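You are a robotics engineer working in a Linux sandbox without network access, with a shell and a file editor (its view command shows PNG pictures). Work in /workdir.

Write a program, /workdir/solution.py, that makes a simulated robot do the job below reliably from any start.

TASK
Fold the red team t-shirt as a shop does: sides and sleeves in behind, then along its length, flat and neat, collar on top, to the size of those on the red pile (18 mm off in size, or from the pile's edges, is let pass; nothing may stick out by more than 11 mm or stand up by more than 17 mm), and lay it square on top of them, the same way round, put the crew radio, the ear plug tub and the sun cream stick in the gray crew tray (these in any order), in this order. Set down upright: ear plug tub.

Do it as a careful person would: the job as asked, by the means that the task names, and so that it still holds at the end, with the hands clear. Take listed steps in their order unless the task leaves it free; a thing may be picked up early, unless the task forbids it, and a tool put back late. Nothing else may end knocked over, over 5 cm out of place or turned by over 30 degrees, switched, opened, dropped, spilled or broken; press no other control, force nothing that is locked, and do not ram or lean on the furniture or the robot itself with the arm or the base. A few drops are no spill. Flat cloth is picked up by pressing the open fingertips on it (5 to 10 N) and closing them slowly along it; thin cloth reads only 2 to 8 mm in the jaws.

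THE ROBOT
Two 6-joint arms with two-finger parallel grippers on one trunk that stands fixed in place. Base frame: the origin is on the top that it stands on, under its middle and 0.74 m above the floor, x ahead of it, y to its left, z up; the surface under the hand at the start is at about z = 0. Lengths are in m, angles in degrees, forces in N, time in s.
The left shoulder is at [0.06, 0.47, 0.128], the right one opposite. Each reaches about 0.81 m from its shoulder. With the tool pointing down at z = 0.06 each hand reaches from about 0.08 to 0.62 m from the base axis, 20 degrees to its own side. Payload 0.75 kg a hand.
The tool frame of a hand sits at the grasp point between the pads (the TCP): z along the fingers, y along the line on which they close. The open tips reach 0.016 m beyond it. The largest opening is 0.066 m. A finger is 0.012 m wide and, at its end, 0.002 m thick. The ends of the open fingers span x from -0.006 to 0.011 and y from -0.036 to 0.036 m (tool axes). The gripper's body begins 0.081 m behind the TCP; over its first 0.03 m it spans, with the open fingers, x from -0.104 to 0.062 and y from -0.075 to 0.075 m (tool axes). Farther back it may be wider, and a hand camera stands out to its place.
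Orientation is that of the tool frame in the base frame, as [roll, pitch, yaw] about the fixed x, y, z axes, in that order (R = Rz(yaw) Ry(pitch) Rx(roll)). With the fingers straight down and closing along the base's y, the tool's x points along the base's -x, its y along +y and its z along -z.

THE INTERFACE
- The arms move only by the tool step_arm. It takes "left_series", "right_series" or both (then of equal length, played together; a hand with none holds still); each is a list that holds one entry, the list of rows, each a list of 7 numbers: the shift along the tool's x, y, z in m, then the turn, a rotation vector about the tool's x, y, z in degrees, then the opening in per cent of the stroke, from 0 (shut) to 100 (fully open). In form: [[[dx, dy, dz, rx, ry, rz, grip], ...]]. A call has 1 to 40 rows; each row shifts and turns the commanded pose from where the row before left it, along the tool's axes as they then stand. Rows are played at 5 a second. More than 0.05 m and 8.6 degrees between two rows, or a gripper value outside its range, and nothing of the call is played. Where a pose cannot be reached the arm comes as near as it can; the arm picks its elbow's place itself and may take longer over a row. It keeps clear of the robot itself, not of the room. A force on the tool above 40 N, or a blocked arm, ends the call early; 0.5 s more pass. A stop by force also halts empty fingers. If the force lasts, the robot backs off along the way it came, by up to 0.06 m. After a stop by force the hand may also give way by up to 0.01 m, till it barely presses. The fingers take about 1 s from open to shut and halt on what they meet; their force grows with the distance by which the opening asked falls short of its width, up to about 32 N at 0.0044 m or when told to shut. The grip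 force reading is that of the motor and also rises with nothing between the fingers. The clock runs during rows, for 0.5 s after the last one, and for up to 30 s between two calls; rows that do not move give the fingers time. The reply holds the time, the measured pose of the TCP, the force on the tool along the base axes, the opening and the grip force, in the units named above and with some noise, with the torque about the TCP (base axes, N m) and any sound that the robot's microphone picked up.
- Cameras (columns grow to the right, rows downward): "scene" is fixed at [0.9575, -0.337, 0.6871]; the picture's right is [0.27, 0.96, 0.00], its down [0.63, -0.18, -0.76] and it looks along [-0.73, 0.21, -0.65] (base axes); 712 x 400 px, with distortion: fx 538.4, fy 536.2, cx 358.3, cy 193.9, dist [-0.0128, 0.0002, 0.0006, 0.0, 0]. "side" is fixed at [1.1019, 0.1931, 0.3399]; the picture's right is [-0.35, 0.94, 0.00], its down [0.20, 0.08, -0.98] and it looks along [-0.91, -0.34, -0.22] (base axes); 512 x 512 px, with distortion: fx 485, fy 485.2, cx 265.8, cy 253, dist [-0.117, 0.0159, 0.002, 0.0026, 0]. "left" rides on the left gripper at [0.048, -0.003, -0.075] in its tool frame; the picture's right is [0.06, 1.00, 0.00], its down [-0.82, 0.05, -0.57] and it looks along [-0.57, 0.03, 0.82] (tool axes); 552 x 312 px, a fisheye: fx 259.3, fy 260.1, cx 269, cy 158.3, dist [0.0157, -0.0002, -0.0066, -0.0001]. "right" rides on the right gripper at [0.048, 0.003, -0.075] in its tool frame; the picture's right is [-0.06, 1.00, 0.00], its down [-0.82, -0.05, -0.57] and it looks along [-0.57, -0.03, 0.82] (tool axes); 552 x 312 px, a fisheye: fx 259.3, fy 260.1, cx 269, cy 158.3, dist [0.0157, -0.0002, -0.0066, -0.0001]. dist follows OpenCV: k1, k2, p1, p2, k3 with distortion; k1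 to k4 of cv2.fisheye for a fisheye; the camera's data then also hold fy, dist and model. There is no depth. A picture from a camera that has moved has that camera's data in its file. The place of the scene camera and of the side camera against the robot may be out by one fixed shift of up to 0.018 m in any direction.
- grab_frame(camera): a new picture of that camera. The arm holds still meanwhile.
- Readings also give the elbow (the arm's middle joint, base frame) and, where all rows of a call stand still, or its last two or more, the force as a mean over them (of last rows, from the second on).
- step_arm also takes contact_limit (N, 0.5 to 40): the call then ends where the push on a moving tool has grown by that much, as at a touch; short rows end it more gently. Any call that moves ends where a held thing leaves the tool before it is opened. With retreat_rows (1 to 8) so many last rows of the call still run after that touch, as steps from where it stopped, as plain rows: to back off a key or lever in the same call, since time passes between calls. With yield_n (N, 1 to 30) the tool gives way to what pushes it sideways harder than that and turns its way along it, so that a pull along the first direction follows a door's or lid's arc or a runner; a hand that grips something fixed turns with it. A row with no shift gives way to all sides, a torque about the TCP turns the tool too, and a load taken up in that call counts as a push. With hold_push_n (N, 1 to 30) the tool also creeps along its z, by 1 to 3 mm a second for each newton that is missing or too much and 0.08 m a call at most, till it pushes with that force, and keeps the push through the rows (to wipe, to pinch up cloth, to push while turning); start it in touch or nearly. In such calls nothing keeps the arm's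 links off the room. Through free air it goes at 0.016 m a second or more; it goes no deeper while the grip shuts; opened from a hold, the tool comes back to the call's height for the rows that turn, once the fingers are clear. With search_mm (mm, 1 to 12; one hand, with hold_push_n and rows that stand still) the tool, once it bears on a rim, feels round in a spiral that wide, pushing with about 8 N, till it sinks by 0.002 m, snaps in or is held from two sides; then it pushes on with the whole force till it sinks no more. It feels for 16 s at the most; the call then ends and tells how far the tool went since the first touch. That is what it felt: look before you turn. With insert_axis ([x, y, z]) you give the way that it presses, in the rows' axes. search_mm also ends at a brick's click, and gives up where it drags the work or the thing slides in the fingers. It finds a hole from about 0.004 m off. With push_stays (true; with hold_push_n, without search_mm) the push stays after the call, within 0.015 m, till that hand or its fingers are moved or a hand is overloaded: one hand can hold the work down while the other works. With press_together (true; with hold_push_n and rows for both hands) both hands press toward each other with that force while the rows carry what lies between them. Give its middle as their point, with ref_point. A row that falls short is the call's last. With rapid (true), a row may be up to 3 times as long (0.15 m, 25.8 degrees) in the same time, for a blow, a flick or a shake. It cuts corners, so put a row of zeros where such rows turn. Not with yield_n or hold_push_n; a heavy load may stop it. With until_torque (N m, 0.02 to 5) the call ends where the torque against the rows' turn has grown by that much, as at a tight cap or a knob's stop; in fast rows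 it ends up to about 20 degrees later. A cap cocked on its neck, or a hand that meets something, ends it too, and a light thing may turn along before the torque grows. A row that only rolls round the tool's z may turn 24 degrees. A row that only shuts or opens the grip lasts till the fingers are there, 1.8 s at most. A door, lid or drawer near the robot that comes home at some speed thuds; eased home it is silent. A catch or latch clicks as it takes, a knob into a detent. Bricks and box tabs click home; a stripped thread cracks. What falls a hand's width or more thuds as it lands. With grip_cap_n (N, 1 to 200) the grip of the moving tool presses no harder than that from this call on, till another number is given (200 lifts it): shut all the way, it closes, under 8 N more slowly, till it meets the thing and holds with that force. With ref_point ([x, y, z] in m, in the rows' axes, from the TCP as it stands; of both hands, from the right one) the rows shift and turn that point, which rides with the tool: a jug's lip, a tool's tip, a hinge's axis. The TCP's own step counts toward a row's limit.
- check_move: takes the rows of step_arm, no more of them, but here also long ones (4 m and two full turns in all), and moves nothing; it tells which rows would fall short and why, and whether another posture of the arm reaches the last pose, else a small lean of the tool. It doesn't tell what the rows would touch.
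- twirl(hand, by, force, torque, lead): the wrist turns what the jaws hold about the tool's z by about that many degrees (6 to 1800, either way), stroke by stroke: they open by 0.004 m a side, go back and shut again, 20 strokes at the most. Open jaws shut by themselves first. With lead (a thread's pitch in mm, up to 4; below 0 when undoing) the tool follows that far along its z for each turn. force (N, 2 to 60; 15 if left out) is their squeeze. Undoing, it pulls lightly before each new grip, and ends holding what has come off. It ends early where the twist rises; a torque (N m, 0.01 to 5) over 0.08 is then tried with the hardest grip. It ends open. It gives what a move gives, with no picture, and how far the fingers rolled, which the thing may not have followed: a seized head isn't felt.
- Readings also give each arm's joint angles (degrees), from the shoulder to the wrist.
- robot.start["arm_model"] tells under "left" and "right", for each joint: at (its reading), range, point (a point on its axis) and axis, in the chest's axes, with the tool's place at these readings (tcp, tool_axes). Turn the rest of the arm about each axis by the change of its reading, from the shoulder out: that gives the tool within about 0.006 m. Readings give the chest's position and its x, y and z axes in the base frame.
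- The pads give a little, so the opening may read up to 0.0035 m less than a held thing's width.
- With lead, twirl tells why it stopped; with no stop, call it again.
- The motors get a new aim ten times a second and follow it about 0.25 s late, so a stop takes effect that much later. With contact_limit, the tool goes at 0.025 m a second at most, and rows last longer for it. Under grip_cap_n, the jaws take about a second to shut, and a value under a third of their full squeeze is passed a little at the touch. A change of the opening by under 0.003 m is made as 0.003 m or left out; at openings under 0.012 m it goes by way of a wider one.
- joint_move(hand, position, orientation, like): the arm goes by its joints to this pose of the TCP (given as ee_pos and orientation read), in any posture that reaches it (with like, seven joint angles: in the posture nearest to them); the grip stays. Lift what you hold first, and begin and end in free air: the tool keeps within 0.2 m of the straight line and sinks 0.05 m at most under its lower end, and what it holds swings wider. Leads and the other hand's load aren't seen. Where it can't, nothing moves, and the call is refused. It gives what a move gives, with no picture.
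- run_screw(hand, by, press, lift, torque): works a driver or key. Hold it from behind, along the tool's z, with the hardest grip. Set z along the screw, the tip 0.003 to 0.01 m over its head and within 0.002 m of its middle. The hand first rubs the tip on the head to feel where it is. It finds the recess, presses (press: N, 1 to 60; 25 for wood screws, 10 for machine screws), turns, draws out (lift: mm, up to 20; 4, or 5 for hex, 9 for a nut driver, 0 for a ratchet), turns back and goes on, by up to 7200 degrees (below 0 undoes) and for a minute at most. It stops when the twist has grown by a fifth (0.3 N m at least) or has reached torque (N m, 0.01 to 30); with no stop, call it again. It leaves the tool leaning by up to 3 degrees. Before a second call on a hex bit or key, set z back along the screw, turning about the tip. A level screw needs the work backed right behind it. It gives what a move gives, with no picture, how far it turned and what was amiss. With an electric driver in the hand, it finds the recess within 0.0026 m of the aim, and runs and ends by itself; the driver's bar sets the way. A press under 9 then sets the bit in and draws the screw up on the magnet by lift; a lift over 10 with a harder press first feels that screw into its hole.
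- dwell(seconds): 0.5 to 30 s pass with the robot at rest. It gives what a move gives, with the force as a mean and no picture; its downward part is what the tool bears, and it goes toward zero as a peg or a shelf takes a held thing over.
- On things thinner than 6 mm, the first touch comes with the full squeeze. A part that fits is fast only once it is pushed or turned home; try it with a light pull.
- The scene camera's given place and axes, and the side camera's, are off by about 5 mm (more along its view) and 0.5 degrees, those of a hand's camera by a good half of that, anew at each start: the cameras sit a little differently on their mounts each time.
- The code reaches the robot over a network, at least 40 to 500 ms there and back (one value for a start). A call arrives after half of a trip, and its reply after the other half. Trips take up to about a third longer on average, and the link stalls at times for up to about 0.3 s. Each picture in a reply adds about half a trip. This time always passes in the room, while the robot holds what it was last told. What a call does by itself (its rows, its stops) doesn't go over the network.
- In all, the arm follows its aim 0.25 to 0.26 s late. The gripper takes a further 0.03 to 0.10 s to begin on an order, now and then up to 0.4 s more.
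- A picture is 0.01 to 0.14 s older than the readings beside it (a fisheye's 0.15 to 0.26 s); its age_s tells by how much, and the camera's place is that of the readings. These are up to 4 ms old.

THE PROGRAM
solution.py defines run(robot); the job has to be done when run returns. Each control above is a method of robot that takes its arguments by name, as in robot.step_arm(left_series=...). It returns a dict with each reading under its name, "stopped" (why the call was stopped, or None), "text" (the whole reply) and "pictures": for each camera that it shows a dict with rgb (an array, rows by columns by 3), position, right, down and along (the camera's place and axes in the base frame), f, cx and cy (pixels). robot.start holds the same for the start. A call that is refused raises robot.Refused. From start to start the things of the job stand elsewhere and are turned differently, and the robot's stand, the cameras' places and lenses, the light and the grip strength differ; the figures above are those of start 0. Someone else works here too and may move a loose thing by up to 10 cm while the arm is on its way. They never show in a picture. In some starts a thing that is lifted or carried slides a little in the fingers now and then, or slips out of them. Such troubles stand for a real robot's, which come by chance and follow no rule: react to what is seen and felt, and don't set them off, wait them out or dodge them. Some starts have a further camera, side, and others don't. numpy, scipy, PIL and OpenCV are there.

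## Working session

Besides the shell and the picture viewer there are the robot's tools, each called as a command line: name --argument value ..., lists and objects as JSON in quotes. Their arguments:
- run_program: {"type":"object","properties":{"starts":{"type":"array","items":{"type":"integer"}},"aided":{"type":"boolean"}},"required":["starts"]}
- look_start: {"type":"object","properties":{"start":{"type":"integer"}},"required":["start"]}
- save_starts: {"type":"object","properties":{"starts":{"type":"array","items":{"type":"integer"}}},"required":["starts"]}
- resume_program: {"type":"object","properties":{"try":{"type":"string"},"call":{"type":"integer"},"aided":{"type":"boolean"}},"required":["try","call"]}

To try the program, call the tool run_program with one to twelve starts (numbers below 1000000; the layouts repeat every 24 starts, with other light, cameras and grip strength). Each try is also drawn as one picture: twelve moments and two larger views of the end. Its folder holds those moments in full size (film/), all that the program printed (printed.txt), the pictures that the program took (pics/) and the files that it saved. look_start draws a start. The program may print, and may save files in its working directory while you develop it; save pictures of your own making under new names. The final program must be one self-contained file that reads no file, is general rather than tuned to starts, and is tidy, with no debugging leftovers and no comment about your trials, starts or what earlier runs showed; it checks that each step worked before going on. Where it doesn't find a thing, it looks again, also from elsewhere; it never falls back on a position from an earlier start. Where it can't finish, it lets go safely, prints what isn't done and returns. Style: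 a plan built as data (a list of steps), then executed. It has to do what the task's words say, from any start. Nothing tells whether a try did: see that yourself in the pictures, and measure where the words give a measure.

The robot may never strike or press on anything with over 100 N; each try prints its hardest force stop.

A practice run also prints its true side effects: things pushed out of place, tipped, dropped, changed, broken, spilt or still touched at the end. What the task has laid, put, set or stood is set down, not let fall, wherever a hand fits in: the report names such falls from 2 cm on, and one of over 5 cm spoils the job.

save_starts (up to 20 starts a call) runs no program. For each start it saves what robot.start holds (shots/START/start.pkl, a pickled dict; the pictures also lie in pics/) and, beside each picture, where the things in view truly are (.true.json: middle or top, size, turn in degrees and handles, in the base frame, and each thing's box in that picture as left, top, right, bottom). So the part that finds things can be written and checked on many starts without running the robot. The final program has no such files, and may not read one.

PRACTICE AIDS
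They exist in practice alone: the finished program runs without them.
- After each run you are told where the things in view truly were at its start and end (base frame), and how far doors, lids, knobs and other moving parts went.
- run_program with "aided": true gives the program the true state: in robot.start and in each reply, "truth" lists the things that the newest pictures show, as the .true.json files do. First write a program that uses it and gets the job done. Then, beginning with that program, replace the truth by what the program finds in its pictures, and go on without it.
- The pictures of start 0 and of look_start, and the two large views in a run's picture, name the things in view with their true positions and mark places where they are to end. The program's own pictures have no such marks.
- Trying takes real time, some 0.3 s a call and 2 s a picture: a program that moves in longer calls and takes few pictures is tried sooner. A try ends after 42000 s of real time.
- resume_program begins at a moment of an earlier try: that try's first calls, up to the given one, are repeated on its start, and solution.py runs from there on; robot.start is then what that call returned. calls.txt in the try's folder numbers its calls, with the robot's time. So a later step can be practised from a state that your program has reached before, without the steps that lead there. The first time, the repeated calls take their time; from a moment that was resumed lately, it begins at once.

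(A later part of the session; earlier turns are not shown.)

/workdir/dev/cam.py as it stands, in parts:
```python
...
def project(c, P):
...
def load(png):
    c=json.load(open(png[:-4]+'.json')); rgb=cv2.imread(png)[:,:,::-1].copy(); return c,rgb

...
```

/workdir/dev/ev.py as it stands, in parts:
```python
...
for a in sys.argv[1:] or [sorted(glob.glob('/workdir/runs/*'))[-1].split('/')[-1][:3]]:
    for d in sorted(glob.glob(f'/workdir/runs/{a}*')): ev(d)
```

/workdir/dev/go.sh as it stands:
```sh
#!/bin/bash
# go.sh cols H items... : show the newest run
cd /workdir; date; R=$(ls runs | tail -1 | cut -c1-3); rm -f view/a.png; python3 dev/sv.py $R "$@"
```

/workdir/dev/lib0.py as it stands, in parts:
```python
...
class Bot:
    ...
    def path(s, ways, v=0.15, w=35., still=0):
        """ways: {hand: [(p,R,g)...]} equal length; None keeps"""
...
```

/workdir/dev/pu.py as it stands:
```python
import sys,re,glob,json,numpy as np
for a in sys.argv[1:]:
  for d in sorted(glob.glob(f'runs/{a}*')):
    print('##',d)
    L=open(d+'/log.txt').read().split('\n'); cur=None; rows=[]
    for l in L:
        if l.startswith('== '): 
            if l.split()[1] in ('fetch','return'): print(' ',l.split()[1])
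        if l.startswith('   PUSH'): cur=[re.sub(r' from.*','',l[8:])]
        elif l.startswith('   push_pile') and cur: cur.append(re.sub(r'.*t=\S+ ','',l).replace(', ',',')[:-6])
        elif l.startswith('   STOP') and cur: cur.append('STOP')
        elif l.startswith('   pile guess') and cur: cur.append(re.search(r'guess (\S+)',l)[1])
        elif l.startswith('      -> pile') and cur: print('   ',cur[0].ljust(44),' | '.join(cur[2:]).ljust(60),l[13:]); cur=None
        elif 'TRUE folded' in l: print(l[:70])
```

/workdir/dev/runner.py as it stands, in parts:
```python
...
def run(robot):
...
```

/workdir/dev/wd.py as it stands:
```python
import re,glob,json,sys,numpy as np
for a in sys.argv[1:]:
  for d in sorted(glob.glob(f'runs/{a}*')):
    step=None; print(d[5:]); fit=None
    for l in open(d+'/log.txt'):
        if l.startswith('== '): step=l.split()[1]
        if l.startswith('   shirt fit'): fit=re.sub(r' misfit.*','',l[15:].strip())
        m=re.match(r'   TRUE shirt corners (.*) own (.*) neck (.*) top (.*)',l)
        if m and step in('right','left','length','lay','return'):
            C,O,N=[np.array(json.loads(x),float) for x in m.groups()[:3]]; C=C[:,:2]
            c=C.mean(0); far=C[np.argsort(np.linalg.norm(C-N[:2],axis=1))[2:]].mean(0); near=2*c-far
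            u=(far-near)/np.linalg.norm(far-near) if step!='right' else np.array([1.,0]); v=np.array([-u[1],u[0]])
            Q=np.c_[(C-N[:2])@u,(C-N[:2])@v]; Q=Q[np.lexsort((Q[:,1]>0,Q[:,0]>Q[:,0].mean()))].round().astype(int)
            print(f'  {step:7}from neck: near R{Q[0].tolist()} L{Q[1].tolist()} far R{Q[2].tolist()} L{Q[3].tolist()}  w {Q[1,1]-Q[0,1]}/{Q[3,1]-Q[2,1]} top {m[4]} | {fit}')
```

```bash
cd /workdir
python3 dev/pu.py 068_start151 068_start160 068_start164 068_start150| grep -v TRUE; CR=0.08 B=0.17,0.56,0.27,0.70 dev/go.sh 5 300 148/return:-3 150/return:-3 160/return:-3 162/return:-3 164/return:-3 148/return:-2 150/return:-2 160/return:-2 162/return:-2 164/return:-2
```

```text
## runs/068_start151
  fetch
    way -92 len 120/195 bend 0.7 -3.8 slant 7.0  l [393,473,7] e[0,5,2] F[-7,1,4] | (423,365,15.5)             (424,369,18.1)
    way -92 len 80/80 bend -2.8 -4.0 slant 7.0   l [469,410,9] e[0,10,4] F[-9,2,7] | (445,301,4.5)             (452,300,6.6)
    way 0 len 42/42 bend -2.0 -1.8 slant -3.0    l [369,323,4] e[-3,-1,-1] F[-6,2,3] | (490,301,2.4)           (494,302,5.1)
    way -92 len 120/272 bend -0.9 -0.1 slant -1.9 l [512,305,11] e[7,16,7] F[-8,5,8] | (492,194,0.7)            (503,197,4.1)
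    way -92 len 120/168 bend -1.4 0.1 slant -6.0 l [524,196,11] e[9,14,7] F[-7,6,5] | (489,89,-1.6)            (503,88,2.1)
    way -92 len 60/60 bend -3.4 0.9 slant -7.0   l [536,146,9] e[8,12,5] F[-8,7,4] | (495,41,-2.6)             (505,37,0.4)
    way -92 len 9/9 bend -4.0 -4.0 slant -7.0    l [564,138,7] e[3,6,2] F[-13,8,2] | (504,33,-0.7)             (506,30,-2.1)
    way -92 len 1/1 bend -3.6 -1.1 slant -7.0    l [555,136,4] e[1,3,-1] F[-12,7,0] | (506,30,-2.1)            (506,27,-1.9)
    way 95 len 3/3 bend -0.2 -2.4 slant 7.0      r [509,-73,5] e[1,-4,1] F[-4,-4,1] | (506,27,-1.9)            (506,30,-1.9)
    way -92 len 2/2 bend -2.4 -2.1 slant -7.0    l [553,136,6] e[1,3,1] F[-12,8,1] | (506,30,-1.9)             (507,27,-2.8)
    way 95 len 3/3 bend 3.4 3.0 slant 7.0        r [559,-68,6] e[1,-1,0] F[-15,-9,0] | (506,29,-2.4)           (506,31,-1.8)
    way -92 len 2/2 bend -2.6 -2.3 slant -7.0    l [555,136,4] e[2,4,-1] F[-12,7,-1] | (506,31,-1.8)           (506,27,-1.5)
    way 95 len 2/2 bend -3.3 -3.6 slant 7.0      r [487,-74,5] e[1,-3,0] F[-9,-8,0] | (506,27,-1.5)            (506,30,-1.7)
    way -92 len 2/2 bend -3.3 -3.0 slant -7.0    l [562,135,4] e[1,3,-1] F[-13,8,-1] | (506,30,-1.7)           (506,27,-2.3)
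    way 95 len 3/3 bend 1.3 0.0 slant 7.0        r [530,-71,5] e[0,-2,0] F[-4,-3,0] | (506,28,-2.2)            (506,31,-2.1)
    way -92 len 3/3 bend -0.3 0.1 slant -7.0     l [529,137,4] e[2,3,-1] F[-8,5,1] | (506,31,-2.1)             (506,27,-1.9)
  return
    way 95 len 190/265 bend 0.6 0.6 slant 3.0    r [514,40,7] e[0,-4,-1] F[-11,-9,3] | (490,140,2.0)           (497,141,2.0)
    way 95 len 145/145 bend 0.6 0.6 slant 3.0    r [480,77,8] e[4,-5,-1] F[-12,-10,1] | (489,183,3.5)          (493,183,3.2)
    way 95 len 95/95 bend 0.6 0.6 slant 3.0      r [456,102,8] e[3,-3,-1] F[1,2,2] | (487,211,4.2)             (490,209,-0.3)
    way 95 len 65/65 bend 0.6 0.6 slant 3.0      l [463,169,5] e[-1,-3,1] F[12,-10,-2] | (480,273,2.0)         (484,276,2.3)
    way 95 len 190/227 bend 3.7 -0.8 slant 7.0   l [469,367,5] e[0,-3,1] F[10,-5,-3] | (396,444,22.0)          (413,456,22.3)
    way 95 len 38/38 bend 3.8 -4.0 slant 7.0     l [445,401,4] e[-1,-2,0] F[10,-3,-2] | (391,487,22.1)         (393,491,22.4)
    way 178 len 25/25 bend -0.2 -1.9 slant 7.0   l [490,526,2] e[0,1,-1] F[12,2,-2] | (371,480,20.9)           (372,481,22.7)
## runs/068_start160
  fetch
    way -92 len 120/181 bend 4.0 0.6 slant 7.0   l [334,470,5] e[-2,1,0] F[6,3,-1] | (380,362,2.0)             (371,361,0.5)
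    way -92 len 61/61 bend 2.8 0.1 slant 7.0     l [347,411,8] e[3,6,3] F[-5,5,8] | (379,306,5.6)              (383,305,6.6)
    way 0 len 102/102 bend -0.3 -0.1 slant -1.5  l [362,308,6] e[-1,0,1] F[-4,2,2] | (485,313,5.3)             (486,313,3.7)
    way -92 len 120/269 bend -0.3 0.0 slant -0.8 l [490,303,5] e[-1,3,1] F[-6,3,2] | (486,193,2.0)             (491,194,3.1)
    way -92 len 120/149 bend -0.5 0.1 slant -2.6 l [496,182,5] e[1,1,0] F[-8,4,1] | (485,74,1.2)               (494,73,2.5)
    way -92 len 28/28 bend -1.3 -0.3 slant -7.0  l [520,160,9] e[6,9,5] F[-7,6,4] | (491,53,1.5)               (497,51,1.9)
  return
    way 95 len 190/225 bend 0.6 0.6 slant 3.0    r [515,23,7] e[5,-6,-1] F[-12,-10,2]                          (477,125,2.3)
    way 95 len 135/135 bend 0.6 0.6 slant 3.0    r [501,49,8] e[3,-5,0] F[-12,-11,1]                           (473,150,0.4)
    way 95 len 105/105 bend 0.6 0.6 slant 3.0    r [496,71,14] e[4,-3,6] F[3,0,2]                              (472,168,-2.9)
    way 95 len 75/75 bend 0.6 0.6 slant 3.0      r [489,88,8] e[2,-4,0] F[-12,-12,3]                           (471,188,-5.5)
    way 95 len 45/45 bend 0.6 0.6 slant 3.0      r [484,106,9] e[2,-5,0] F[-3,-4,3]                            (471,209,-6.1)
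    way 95 len 190/289 bend 3.7 -4.0 slant 7.0   l [439,291,6] e[-2,-4,0] F[8,-6,-2]                           (440,402,3.8)
    way 95 len 91/91 bend -0.3 -4.0 slant 7.0    l [405,390,7] e[-1,-3,1] F[6,-4,-3]                           (431,494,-8.9)
    way 178 len 32/46 bend -0.8 -4.0 slant 7.0   l [522,460,4] e[1,-1,1] F[16,-1,-2]                           (394,498,-10.0)
    way -92 len 22/22 bend -4.0 -4.0 slant -7.0  l [466,571,9] e[0,6,3] F[7,6,0]                               (388,480,-12.4)
    way 178 len 8/8 bend -4.0 -4.0 slant 3.1     l [493,411,5] e[1,0,2] F[8,-1,-4]                             (376,484,-12.3)
## runs/068_start164
  fetch
    way -92 len 120/254 bend 1.0 -3.3 slant 7.0  l [337,533,6] e[-2,8,2] F[-6,2,7] | (384,441,24.1)            (383,435,25.1)
    way -92 len 120/141 bend -1.0 -3.6 slant 7.0 l [422,436,5] e[-3,2,1] F[-6,1,1] | (431,326,10.6)            (424,327,13.6)
    way 0 len 52/52 bend -3.0 -2.3 slant -7.0    l [345,361,4] e[-5,0,-1] F[-4,2,2] | (471,329,6.5)            (471,337,8.2)
    way -92 len 27/27 bend -1.4 -1.5 slant 1.0   l [477,421,4] e[-3,4,-1] F[-7,1,1] | (473,315,6.4)            (474,313,8.4)
    way -92 len 120/268 bend -0.7 -0.1 slant -1.5 l [485,304,6] e[0,4,1] F[-7,2,1] | (480,193,4.3)              (487,197,5.0)
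    way -92 len 120/152 bend -0.8 0.0 slant -3.7 l [492,186,4] e[-1,2,-1] F[-8,4,3] | (481,77,1.7)             (491,78,2.2)
    way -92 len 33/33 bend -1.0 0.4 slant -7.0   l [505,158,4] e[1,6,-1] F[-10,8,3] | (488,51,1.5)             (494,48,3.9)
  return
    way 95 len 190/225 bend 0.6 0.6 slant 3.0    r [510,22,6] e[3,-6,-2] F[-10,-10,3]                          (467,117,9.9)
    way 95 len 135/135 bend 0.6 0.6 slant 3.0    r [477,53,8] e[3,-6,-1] F[1,-1,2]                             (458,153,14.1)
    way 95 len 105/105 bend 0.6 0.6 slant 3.0    r [434,86,8] e[8,-5,0] F[-11,-11,2]                           (449,195,4.8)
    way 95 len 45/45 bend 0.6 0.6 slant 3.0      r [460,103,9] e[4,-2,0] F[-2,-4,2]                            (448,206,5.3)
    way 95 len 190/350 bend 0.9 0.9 slant 0.1    l [420,289,7] e[-2,-4,1] F[8,-7,-3]                           (401,398,14.5)
    way 95 len 154/154 bend 1.3 0.7 slant 2.5    l [392,452,5] e[0,-3,-1] F[8,-2,-2]                           (331,544,21.2)
## runs/068_start150
  fetch
    way -92 len 120/210 bend 0.5 -4.0 slant 7.0  l [343,489,4] e[-2,-1,0] F[-5,-1,2] | (386,390,22.0)          (379,388,23.4)
    way -92 len 89/89 bend -3.0 -4.0 slant 7.0   l [426,418,3] e[0,4,-2] F[-7,4,4] | (409,305,5.8)             (412,306,10.2)
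    way 0 len 75/75 bend -1.4 -1.3 slant -1.1    l [361,319,5] e[-2,-2,0] F[-6,3,2] | (486,314,4.6)            (486,315,3.4)
    way -92 len 120/268 bend -0.3 -0.0 slant -0.7 l [490,303,5] e[-1,2,0] F[-7,3,1] | (486,195,1.6)             (490,195,1.9)
    way -92 len 120/149 bend -0.4 0.1 slant -2.1 l [493,184,6] e[1,2,1] F[-8,5,0] | (483,76,0.4)               (491,76,1.4)
    way -92 len 30/30 bend -1.0 -0.1 slant -7.0  l [510,155,5] e[1,2,1] F[-9,6,0] | (487,50,0.5)               (493,47,3.3)
  return
    way 95 len 190/225 bend 0.6 0.6 slant 3.0    r [510,22,7] e[4,-4,-1] F[0,-1,2]                             (472,122,6.5)
    way 95 len 135/135 bend 0.6 0.6 slant 3.0    r [479,70,8] e[6,-6,0] F[-11,-11,1]                           (462,174,8.8)
    way 95 len 85/85 bend 0.6 0.6 slant 3.0      r [458,82,8] e[5,-5,0] F[-4,-4,3]                             (458,189,8.4)
    way 95 len 65/65 bend 0.6 0.6 slant 3.0      l [414,138,5] e[-3,-5,-1] F[11,-14,-2]                        (453,253,-6.1)
    way 95 len 190/277 bend 4.0 0.3 slant 7.0    l [462,354,6] e[-2,-5,0] F[10,-6,-1]                          (403,441,22.5)
    way 95 len 93/93 bend 4.0 -0.9 slant 7.0     l [424,443,6] e[0,-5,0] F[10,-3,-2]                           (353,521,31.3)
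    way 178 len 28/40 bend -0.1 -2.8 slant 7.0   l [442,567,2] e[1,-1,-1] F[11,5,-3]                           (320,496,33.2)
    way -92 len 8/8 bend -4.0 -4.0 slant 7.0     l [297,597,6] e[-2,-1,0] F[-4,-3,-1]                          (326,487,34.3)
    way 95 len 10/10 bend -4.0 -4.0 slant -7.0   l [340,383,6] e[0,-4,0] F[7,-4,-3]                            (318,496,30.1)
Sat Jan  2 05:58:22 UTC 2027
```

View /workdir/view/a.png

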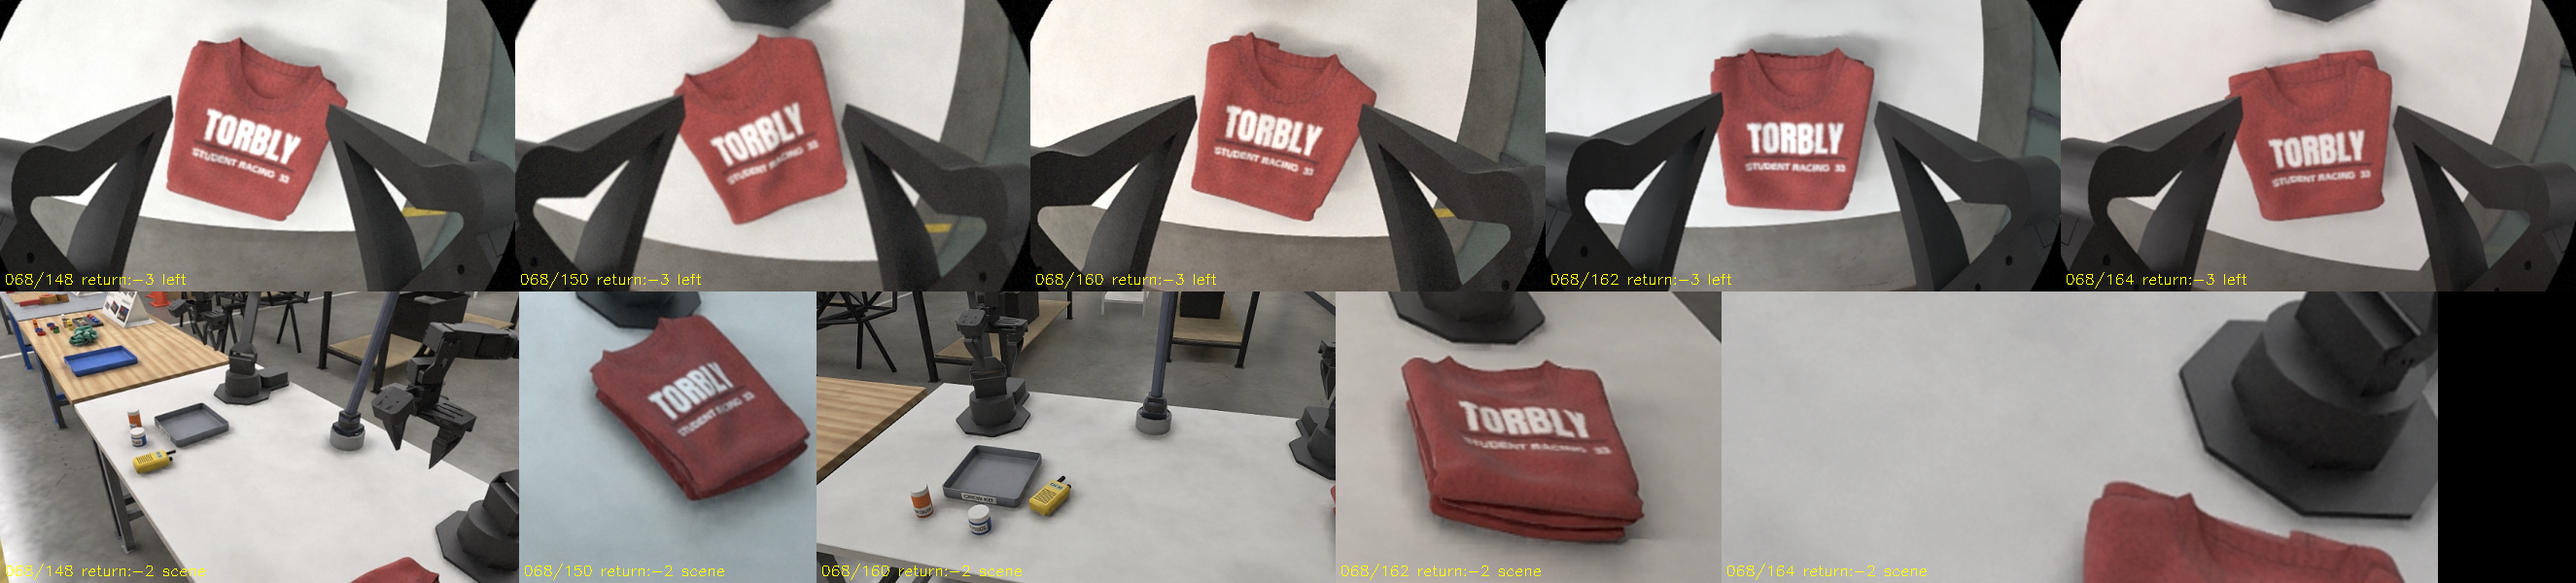

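```bash
cd /workdir && python3 dev/wd.py 068 | grep -v "right \|return"; for s in 148 150 160 162 164; do echo $s; sed -n '/== length/,/== return/p' runs/068_start$s/log.txt | grep "TRUE shirt\|work_cloth\|shirt fit\|TRUE folded" | cut -c1-190 | awk '!seen[$0]++'; done; cat dev/top.py
```

```text
068_start148
  left   from neck: near R[11, -99] L[13, 113] far R[478, -94] L[473, 107]  w 212/201 top 0.021 | (80,38,1.2) len 495 skew -0 -1:[107, 103, 99] 1:[108, 101, 101]
  length from neck: near R[10, -100] L[18, 112] far R[227, -96] L[224, 107]  w 212/203 top 0.043 | (94,40,1.1) len 238 skew -1 -1:[104, 109, 100] 1:[103, 110, 99]
  lay    from neck: near R[7, -109] L[19, 118] far R[234, -97] L[228, 106]  w 227/203 top 0.076 | (353,39,3.4) len 240 skew 5 -1:[107, 111, 94] 1:[113, 99, 100]
068_start150
  left   from neck: near R[12, -103] L[12, 107] far R[475, -101] L[470, 105]  w 210/206 top 0.024 | (82,42,0.7) len 493 skew -2 -1:[106, 97, 106] 1:[105, 100, 104]
  length from neck: near R[12, -102] L[15, 105] far R[226, -97] L[229, 101]  w 207/198 top 0.04 | (92,43,0.5) len 246 skew 4 -1:[105, 102, 98] 1:[100, 112, 93]
  lay    from neck: near R[20, -102] L[10, 121] far R[233, -88] L[227, 106]  w 223/194 top 0.07 | (358,36,3.6) len 242 skew -0 -1:[115, 102, 84] 1:[117, 98, 86]
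068_start151
  left   from neck: near R[17, -119] L[9, 103] far R[474, -111] L[473, 95]  w 222/206 top 0.023 | (77,35,0.8) len 492 skew -1 -1:[114, 106, 103] 1:[113, 107, 102]
  length from neck: near R[14, -115] L[9, 101] far R[230, -108] L[225, 95]  w 216/203 top 0.038 | (89,45,-2.1) len 245 skew -5 -1:[109, 116, 99] 1:[111, 113, 101]
068_start160
  left   from neck: near R[14, -104] L[10, 113] far R[474, -100] L[467, 109]  w 217/209 top 0.022 | (84,43,-0.4) len 491 skew -3 -1:[107, 104, 103] 1:[109, 100, 104]
  length from neck: near R[10, -99] L[13, 112] far R[224, -93] L[231, 105]  w 211/198 top 0.04 | (94,36,1.3) len 246 skew 5 -1:[108, 106, 100] 1:[104, 113, 97]
  lay    from neck: near R[21, -110] L[15, 130] far R[232, -90] L[232, 109]  w 240/199 top 0.069 | (362,45,2.2) len 242 skew 6 -1:[119, 109, 90] 1:[120, 107, 90]
068_start162
  left   from neck: near R[17, -113] L[5, 93] far R[476, -112] L[473, 92]  w 206/204 top 0.023 | (81,15,0.8) len 494 skew -1 -1:[107, 96, 103] 1:[105, 99, 102]
  length from neck: near R[22, -113] L[7, 96] far R[231, -107] L[226, 91]  w 209/198 top 0.039 | (91,30,-3.3) len 243 skew -5 -1:[94, 115, 96] 1:[99, 105, 100]
  lay    from neck: near R[-2, -114] L[2, 97] far R[223, -107] L[226, 90]  w 211/197 top 0.072 | (351,2,2.5) len 241 skew 5 -1:[115, 112, 87] 1:[114, 114, 86]
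068_start164
  left   from neck: near R[11, -101] L[9, 101] far R[477, -99] L[469, 98]  w 202/197 top 0.022 | (81,37,0.9) len 493 skew -6 -1:[108, 101, 98] 1:[107, 101, 98]
  length from neck: near R[14, -100] L[10, 104] far R[224, -94] L[219, 97]  w 204/191 top 0.045 | (95,34,1.7) len 239 skew -0 -1:[109, 100, 99] 1:[107, 104, 98]
  lay    from neck: near R[-12, -113] L[-17, 89] far R[217, -112] L[215, 87]  w 202/199 top 0.073 | (351,33,7.1) len 247 skew 2 -1:[111, 109, 90] 1:[110, 113, 88]
148
   work_cloth #84 t=124.1 l [336, 123, 13] e[1, -2, 2] F[0, -1, -5] w6.8 | r [339, -40, 14] e[1, 0, 3] F[0, 0, -3] w4.2
   work_cloth #85 t=128.7 l [315, 126, 20] e[-2, 0, 0] F[-5, 4, 1] w6.8 | r [319, -40, 23] e[-2, 2, 3] F[-4, -4, 3] w4.2
   shirt fit   (94,40,1.1) len 238 skew -1 -1:[104, 109, 100] 1:[103, 110, 99] misfit 1.2 seen 0.94 [view 4]
   TRUE shirt corners [[336, 145, 7], [130, 148, 12], [124, -64, 6], [341, -58, 18]] own [[295, 8, 1], [290, 56, 1], [196, -10, 6], [208, 82, 6]] neck [113, 36, 2] top 0.043
   TRUE folded team t-shirt [397, 485, 31] 78.0 0
   TRUE folded team t-shirt [399, 486, 10] 75.0 0
   TRUE folded team t-shirt [497, 46, 31] 92.0 0
   TRUE folded team t-shirt [490, 48, 10] 91.0 0
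   shirt fit   (94,41,1.4) len 238 skew -0 -1:[104, 110, 100] 1:[105, 109, 101] misfit 1.0 seen 0.95 [view 1]
   work_cloth #141 t=235.7 l [319, 126, 17] e[2, -1, 2] F[1, -1, -3] w3.8 | r [323, -36, 19] e[2, -1, 4] F[1, 2, -5] w4.5
   work_cloth #142 t=240.1 l [584, 130, 62] e[-2, -3, 2] F[-13, 5, 0] w3.8 | r [589, -30, 66] e[0, 3, 6] F[2, 1, 3] w4.4
   shirt fit   (353,39,3.4) len 240 skew 5 -1:[107, 111, 94] 1:[113, 99, 100] misfit 1.4 seen 0.82 [view 6]
   TRUE shirt corners [[600, 147, 44], [391, 159, 47], [379, -68, 45], [606, -56, 48]] own [[374, -5, 51], [374, 64, 55], [440, 8, 56], [452, 77, 51]] neck [372, 41, 54] top 0.076
150
   work_cloth #84 t=130.6 l [337, 126, 12] e[0, 0, 1] F[0, 0, -5] w7.2 | r [338, -31, 11] e[-1, 1, 0] F[0, 1, -5] w6.7
   work_cloth #85 t=135.1 l [318, 127, 21] e[-2, 0, 1] F[-4, 4, 1] w7.2 | r [319, -34, 22] e[-3, 0, 2] F[-4, -4, 2] w6.7
   shirt fit   (92,43,0.5) len 246 skew 4 -1:[105, 102, 98] 1:[100, 112, 93] misfit 0.9 seen 0.99 [view 4]
   TRUE shirt corners [[338, 143, 20], [124, 148, 17], [121, -59, 2], [335, -55, 14]] own [[282, 13, 1], [271, 82, 1], [182, 3, 5], [208, 77, 5]] neck [109, 43, 2] top 0.04
   TRUE folded team t-shirt [322, 493, 31] 117.0 0
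   TRUE folded team t-shirt [325, 491, 10] 115.0 0
   TRUE folded team t-shirt [494, 49, 31] 94.0 0
   TRUE folded team t-shirt [485, 48, 10] 93.0 0
   shirt fit   (92,44,0.3) len 246 skew 4 -1:[105, 103, 97] 1:[100, 113, 92] misfit 0.9 seen 1.00 [view 1]
   work_cloth #136 t=233.2 l [323, 116, 17] e[0, -1, 2] F[0, -3, -4] w6.1 | r [324, -32, 17] e[0, 1, 2] F[0, 3, -4] w6.7
   work_cloth #137 t=237.4 l [579, 123, 61] e[-3, -4, 1] F[-12, 4, 1] w6.1 | r [589, -25, 62] e[-2, 3, 2] F[-13, -7, 1] w6.7
   shirt fit   (358,36,3.6) len 242 skew -0 -1:[115, 102, 84] 1:[117, 98, 86] misfit 2.2 seen 0.86 [view 6]
   TRUE shirt corners [[597, 148, 57], [380, 151, 36], [401, -71, 52], [613, -45, 60]] own [[379, 2, 43], [374, 85, 51], [441, 1, 55], [455, 72, 46]] neck [376, 30, 46] top 0.07
160
   work_cloth #84 t=119.3 l [342, 120, 13] e[1, -1, 2] F[2, -2, -5] w6.9 | r [339, -42, 13] e[0, 1, 2] F[1, 2, -4] w5.7
   work_cloth #85 t=123.7 l [321, 120, 22] e[-3, -3, 2] F[-4, 2, 3] w7.0 | r [320, -44, 22] e[-2, 0, 2] F[-4, -5, 2] w5.7
   shirt fit   (94,36,1.3) len 246 skew 5 -1:[108, 106, 100] 1:[104, 113, 97] misfit 1.5 seen 0.94 [view 4]
   TRUE shirt corners [[341, 141, 12], [123, 146, 13], [122, -65, 12], [336, -57, 15]] own [[294, 4, 1], [273, 86, 1], [189, -7, 6], [200, 80, 8]] neck [111, 34, 2] top 0.04
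   TRUE folded team t-shirt [380, 485, 31] 73.0 0
   TRUE folded team t-shirt [381, 481, 10] 70.0 0
   TRUE folded team t-shirt [498, 55, 31] 93.0 0
   TRUE folded team t-shirt [490, 56, 10] 92.0 0
   shirt fit   (94,36,1.2) len 245 skew 4 -1:[108, 106, 100] 1:[104, 113, 97] misfit 1.6 seen 0.94 [view 1]
   work_cloth #136 t=216.4 l [323, 116, 17] e[-1, -2, 2] F[1, -2, -4] w6.3 | r [326, -36, 17] e[-1, 2, 2] F[0, 1, -4] w5.3
   work_cloth #137 t=220.6 l [587, 130, 63] e[-1, -2, 3] F[-12, 4, 0] w6.2 | r [591, -25, 62] e[-3, 3, 2] F[-10, -5, 1] w5.2
   shirt fit   (362,45,2.2) len 242 skew 6 -1:[119, 109, 90] 1:[120, 107, 90] misfit 1.6 seen 0.89 [view 6]
   TRUE shirt corners [[611, 154, 51], [394, 171, 53], [404, -69, 53], [614, -45, 57]] own [[373, 12, 48], [396, 114, 52], [437, 24, 53], [448, 84, 48]] neck [381, 41, 50] top 0.069
162
   work_cloth #84 t=130.1 l [338, 91, 9] e[0, 0, 0] F[-1, 1, 3] w14.8 | r [339, -53, 9] e[0, 0, 0] F[1, 0, 3] w15.2
   work_cloth #85 t=132.4 l [336, 98, 11] e[1, 0, 0] F[1, -2, -4] w6.6 | r [338, -58, 10] e[1, 0, -1] F[1, 1, -3] w6.6
   work_cloth #86 t=136.9 l [316, 100, 19] e[-3, 0, -1] F[-4, 3, 0] w6.2 | r [318, -62, 19] e[-3, -2, -1] F[-5, -3, 4] w6.6
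   shirt fit   (91,30,-3.3) len 243 skew -5 -1:[94, 115, 96] 1:[99, 105, 100] misfit 1.4 seen 0.92 [view 4]
   TRUE shirt corners [[335, 118, 9], [117, 127, 7], [128, -82, 9], [337, -80, 14]] own [[290, -32, 1], [286, 34, 1], [189, -36, 5], [199, 63, 5]] neck [108, 31, 2] top 0.039
   TRUE folded team t-shirt [405, 422, 31] 77.0 0
   TRUE folded team t-shirt [407, 423, 10] 74.0 0
   TRUE folded team t-shirt [486, 7, 31] 90.0 0
   TRUE folded team t-shirt [482, 12, 10] 89.0 0
   shirt fit   (90,31,-3.5) len 243 skew -5 -1:[93, 116, 95] 1:[97, 106, 100] misfit 1.4 seen 0.96 [view 1]
   work_cloth #139 t=238.7 l [322, 96, 16] e[-1, -1, 1] F[0, 0, -4] w5.9 | r [311, -57, 17] e[-3, 1, 2] F[-1, 1, -4] w5.5
   work_cloth #140 t=243.0 l [581, 82, 61] e[1, -5, 1] F[2, -1, 2] w5.9 | r [573, -71, 62] e[-4, 1, 2] F[-12, -6, 0] w5.5
   shirt fit   (351,2,2.5) len 241 skew 5 -1:[115, 112, 87] 1:[114, 114, 86] misfit 1.4 seen 0.90 [view 6]
   TRUE shirt corners [[597, 101, 49], [373, 100, 38], [377, -111, 47], [602, -95, 47]] own [[374, -55, 52], [370, 19, 52], [438, -53, 55], [451, 41, 51]] neck [375, 3, 51] top 0.072
164
   work_cloth #84 t=170.2 l [335, 123, 11] e[-1, 1, 0] F[0, -1, -5] w4.0 | r [340, -39, 13] e[1, 0, 2] F[3, 2, -2] w6.2
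   work_cloth #85 t=175.0 l [315, 123, 19] e[-4, -1, -1] F[-5, 3, 2] w4.0 | r [317, -42, 22] e[-5, 0, 2] F[-5, -5, 3] w6.4
   shirt fit   (95,34,1.7) len 239 skew -0 -1:[109, 100, 99] 1:[107, 104, 98] misfit 1.6 seen 0.97 [view 4]
   TRUE shirt corners [[329, 134, 10], [120, 137, 8], [128, -67, 16], [338, -57, 13]] own [[281, 17, 2], [272, 71, 1], [191, -16, 6], [198, 79, 9]] neck [112, 33, 2] top 0.045
   TRUE folded team t-shirt [329, 533, 31] 114.0 0
   TRUE folded team t-shirt [332, 529, 10] 111.0 0
   TRUE folded team t-shirt [493, 49, 31] 94.0 0
   TRUE folded team t-shirt [486, 46, 10] 94.0 0
   shirt fit   (95,34,1.5) len 239 skew -1 -1:[109, 100, 99] 1:[107, 104, 97] misfit 1.5 seen 0.98 [view 1]
   work_cloth #141 t=310.0 l [316, 115, 15] e[-3, -1, 0] F[-2, -1, -4] w3.2 | r [323, -39, 17] e[0, 0, 2] F[0, 1, -4] w6.2
   work_cloth #142 t=314.7 l [578, 130, 59] e[-4, -3, -1] F[-11, 4, 0] w3.2 | r [589, -23, 63] e[-4, 3, 3] F[-12, -7, 1] w6.0
   shirt fit   (351,33,7.1) len 247 skew 2 -1:[111, 109, 90] 1:[110, 113, 88] misfit 1.6 seen 0.82 [view 6]
   TRUE shirt corners [[585, 153, 55], [354, 126, 44], [384, -74, 47], [611, -44, 55]] own [[373, -7, 45], [358, 62, 45], [442, -2, 54], [443, 77, 51]] neck [382, 40, 49] top 0.073
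import sys; sys.path.insert(0,'/workdir/dev')
exec(open('/workdir/dev/fv.py').read())
def top(v, f, z=0.045, S=0.19, n=380):
    u = np.linspace(S, -S, n); U, V = np.meshgrid(u, u, indexing='ij')
    P = np.dstack([f.to_table(np.stack([U, V], -1)), np.full((n, n), z)])
    px = v.pixels(P).astype(np.float32)
    im = cv2.remap(v.picture['rgb'], px[..., 0], px[..., 1], cv2.INTER_CUBIC)[:, :, ::-1].copy()
    im = np.clip(255*(im/255.)**0.75,0,255).astype(np.uint8)
    k = n / (2 * S); c = np.array([(-.1075, -.122), (.1075, -.122), (.1075, .122), (-.1075, .122)]) * k + n / 2
    cv2.polylines(im, [np.round(c).astype(np.int32)], True, (0, 255, 255), 1); return im
if __name__ == '__main__':
    V = views('062', 'return'); F = [(481,138,1.4),(480,170,-0.1),(478,204,-1.8),(480,272,-8.1),(461,432,8.9),(408,420,8.3),(407,407,4.3),(408,404,3.3)]
    sheet([top(v, Frame(x/1e3, y/1e3, a).shifted(-.005), 0.035) for v, (x, y, a) in zip(V, F)], 4)
```

```bash
cd /workdir && cat dev/fv.py; cat > dev/tl.py <<'E'
# tl.py run... : ortho of the package after length, on the pile after lay (left, right hand) and after return, in the TRUE upper slab's frame
import sys; sys.path.insert(0,'/workdir/dev')
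import re,glob,json,pickle,cv2,numpy as np
from cam import project
def top(c,x,y,yaw,z,S=0.16,n=320,box=True,txt=''):
    u=np.linspace(S,-S,n); U,V=np.meshgrid(u,u,indexing='ij'); a=np.radians(yaw)
    P=np.dstack([x+U*np.cos(a)-V*np.sin(a),y+U*np.sin(a)+V*np.cos(a),np.full((n,n),z)])
    px=project(c,P).astype(np.float32); im=cv2.remap(c['rgb'],px[...,0],px[...,1],cv2.INTER_CUBIC)[:,:,::-1].copy()
    im=np.clip(255*(im/255.)**0.75,0,255).astype(np.uint8); k=n/(2*S)
    if box: cv2.polylines(im,[np.round(np.array([(-.1075,-.122),(.1075,-.122),(.1075,.122),(-.1075,.122)])*k+n/2).astype(np.int32)],True,(0,255,255),1)
    cv2.putText(im,txt,(2,12),0,0.45,(255,0,0),1); return im
def info(d):
    step=None; o={}
    for l in open(d+'/log.txt'):
        if l.startswith('== '): step=l.split()[1]
        m=re.match(r'   TRUE folded.*(\[.*\]) (\S+)',l)
        if m and json.loads(m[1])[2]>20: o[step]=(*(np.array(json.loads(m[1])[:2])/1e3),float(m[2])-90)
        m=re.match(r'   shirt fit   \((.*?)\)',l)
        if m: o['fit'+step]=[float(x) for x in m[1].split(',')]
    return o
if __name__=='__main__':
  cols=[]
  for a in sys.argv[1:]:
    for d in sorted(glob.glob(f'/workdir/runs/{a}*')):
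        o=info(d); col=[]; nm=d.split('/')[-1].replace('_start','/'); Z=np.zeros((320,320,3),np.uint8)
        ld=lambda s: pickle.load(open(f'{d}/{s}.pkl','rb'))
        try:
            v=[c for c in ld('lay') if c['name'] in ('left','right')]
        except Exception: continue
        f=o.get('fitlength') 
        if f: col.append(top(v[0],f[0]/1e3+.122*np.cos(np.radians(f[2])),f[1]/1e3+.122*np.sin(np.radians(f[2])),f[2],0.015,txt=nm+' before'))
        else: col.append(Z)
        p=o.get('lay') or o.get('fetch') or info(glob.glob(f'/workdir/runs/{__import__("os").environ.get("SRC","068")}_start'+d.split('start')[1])[0])['fetch']
        col.append(top(v[4],*p,0.055,txt=nm+' lay L') if len(v)>4 else Z)
        try: col.append(top([c for c in ld('return') if c['name']=='left'][-1],*o['return'],0.055,txt='return'))
        except Exception: col.append(top(v[5],*p,0.055,txt='lay R') if len(v)>5 else Z)
        cols.append(np.vstack(col))
  cv2.imwrite('/workdir/view/a.png',np.hstack(cols))
E
python3 dev/tl.py 068
```

```text
import glob, json, sys, os, pickle
exec(''.join(open(f).read() for f in sorted(glob.glob('/workdir/src/[0-9]*.py'))))
np.set_printoptions(linewidth=200, suppress=True, precision=3)
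class R0: scene_errors = np.zeros(6)
def mk(c): return View(R0, 'fixed', c)
def views(run, step): return [mk(c) for c in pickle.load(open(glob.glob(f'/workdir/runs/{run}*')[0] + f'/{step}.pkl', 'rb'))]
def mm(x): return np.round(np.asarray(x, float) * 1e3).astype(int).tolist()
def fr(f): return f'({f.x*1e3:.0f},{f.y*1e3:.0f},{f.yaw:.1f})' if f else 'None'
def sh(s): return f'{fr(s.frame)} len {s.length*1e3:.0f} skew {s.skew*1e3:.0f} ' + ' '.join(f'{k}:{mm(v)}' for k, v in s.edges.items())
def draw(v, outlines, H=420, colour=RED):
    im = v.picture['rgb'][:, :, ::-1].copy(); k = 3
    im = cv2.resize(im, None, fx=k, fy=k, interpolation=cv2.INTER_CUBIC)
    allp = []
    for o, col in outlines:
        for lv in (2, 3):
            cl = np.vstack([o, o[:1]]); P = np.vstack([np.linspace(a, b, 8) for a, b in zip(cl, cl[1:])])
            px = v.pixels(P[:, [0, 1, lv]]); allp.append(px)
            cv2.polylines(im, [np.round((px + .5) * k - .5).astype(np.int32)], False, col, 1, cv2.LINE_AA)
    for p in v.edge(colour)[0]: cv2.circle(im, tuple(np.round((p + .5) * k - .5).astype(int)), 1, (0, 255, 255), -1)
    P = np.vstack(allp); P = P[P[:, 0] > -1000] * k; lo = np.maximum(P.min(0) - 40, 0).astype(int); hi = (P.max(0) + 40).astype(int)
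    im = im[lo[1]:hi[1], lo[0]:hi[0]]
    return cv2.resize(im, (int(im.shape[1] * H / im.shape[0]), H), interpolation=cv2.INTER_AREA)
def sheet(ims, cols, out='/workdir/view/a.png'):
    rows = [np.hstack(ims[i:i + cols]) for i in range(0, len(ims), cols)]; W = max(r.shape[1] for r in rows)
    cv2.imwrite(out, np.vstack([np.pad(r, ((0, 0), (0, W - r.shape[1]), (0, 0))) for r in rows]))
```

View /workdir/view/a.png

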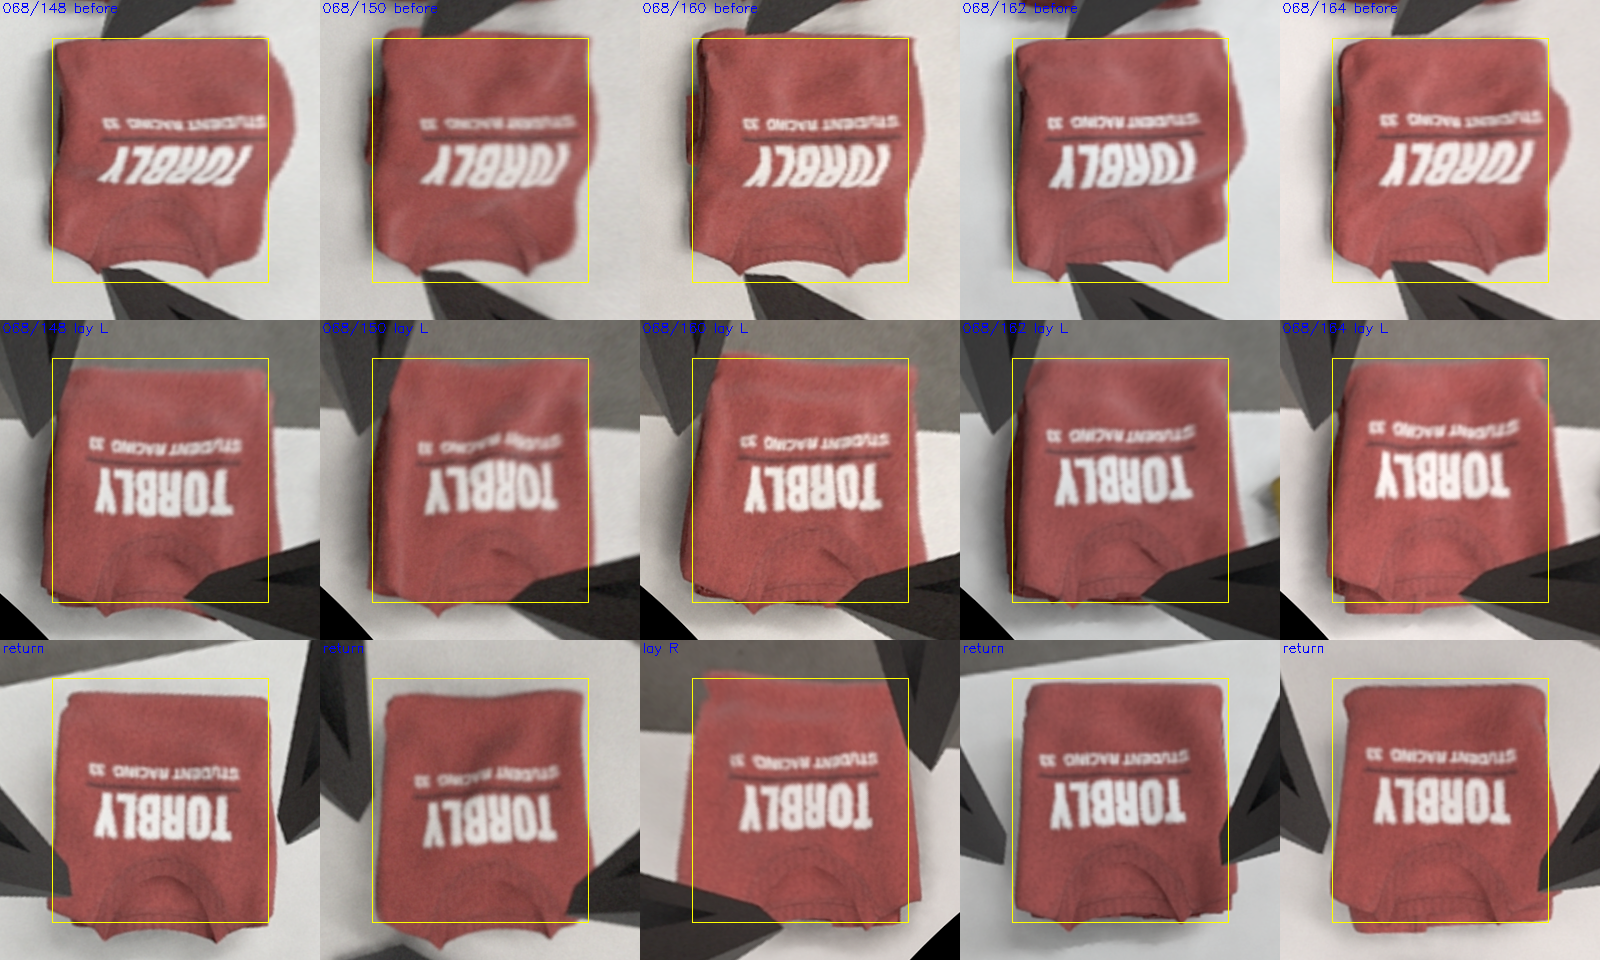

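```bash
cd /workdir && cat > dev/t3.py <<'E'
import sys; sys.path.insert(0,'dev')
from tl import *
ims=[]
for s in (148,150,160,162):
    d=f'runs/068_start{s}'; o=info(d); c=pickle.load(open(d+'/fetch.pkl','rb'))[0]
    ims.append(top(c,*o['length'],0.037,S=0.15,n=480,txt=str(s)))
cv2.imwrite('view/a.png',np.vstack([np.hstack(ims[:2]),np.hstack(ims[2:])]))
E
python3 dev/t3.py; python3 -c "
import json,glob
f=sorted(glob.glob('shots/*/pics/*scene.true.json')+glob.glob('shots/*/*.true.json'))[6]; print(f)
for t in json.load(open(f)): print(t)
" | cut -c1-600
```

```text
shots/14/pics/000_scene.true.json
time_s
things
```

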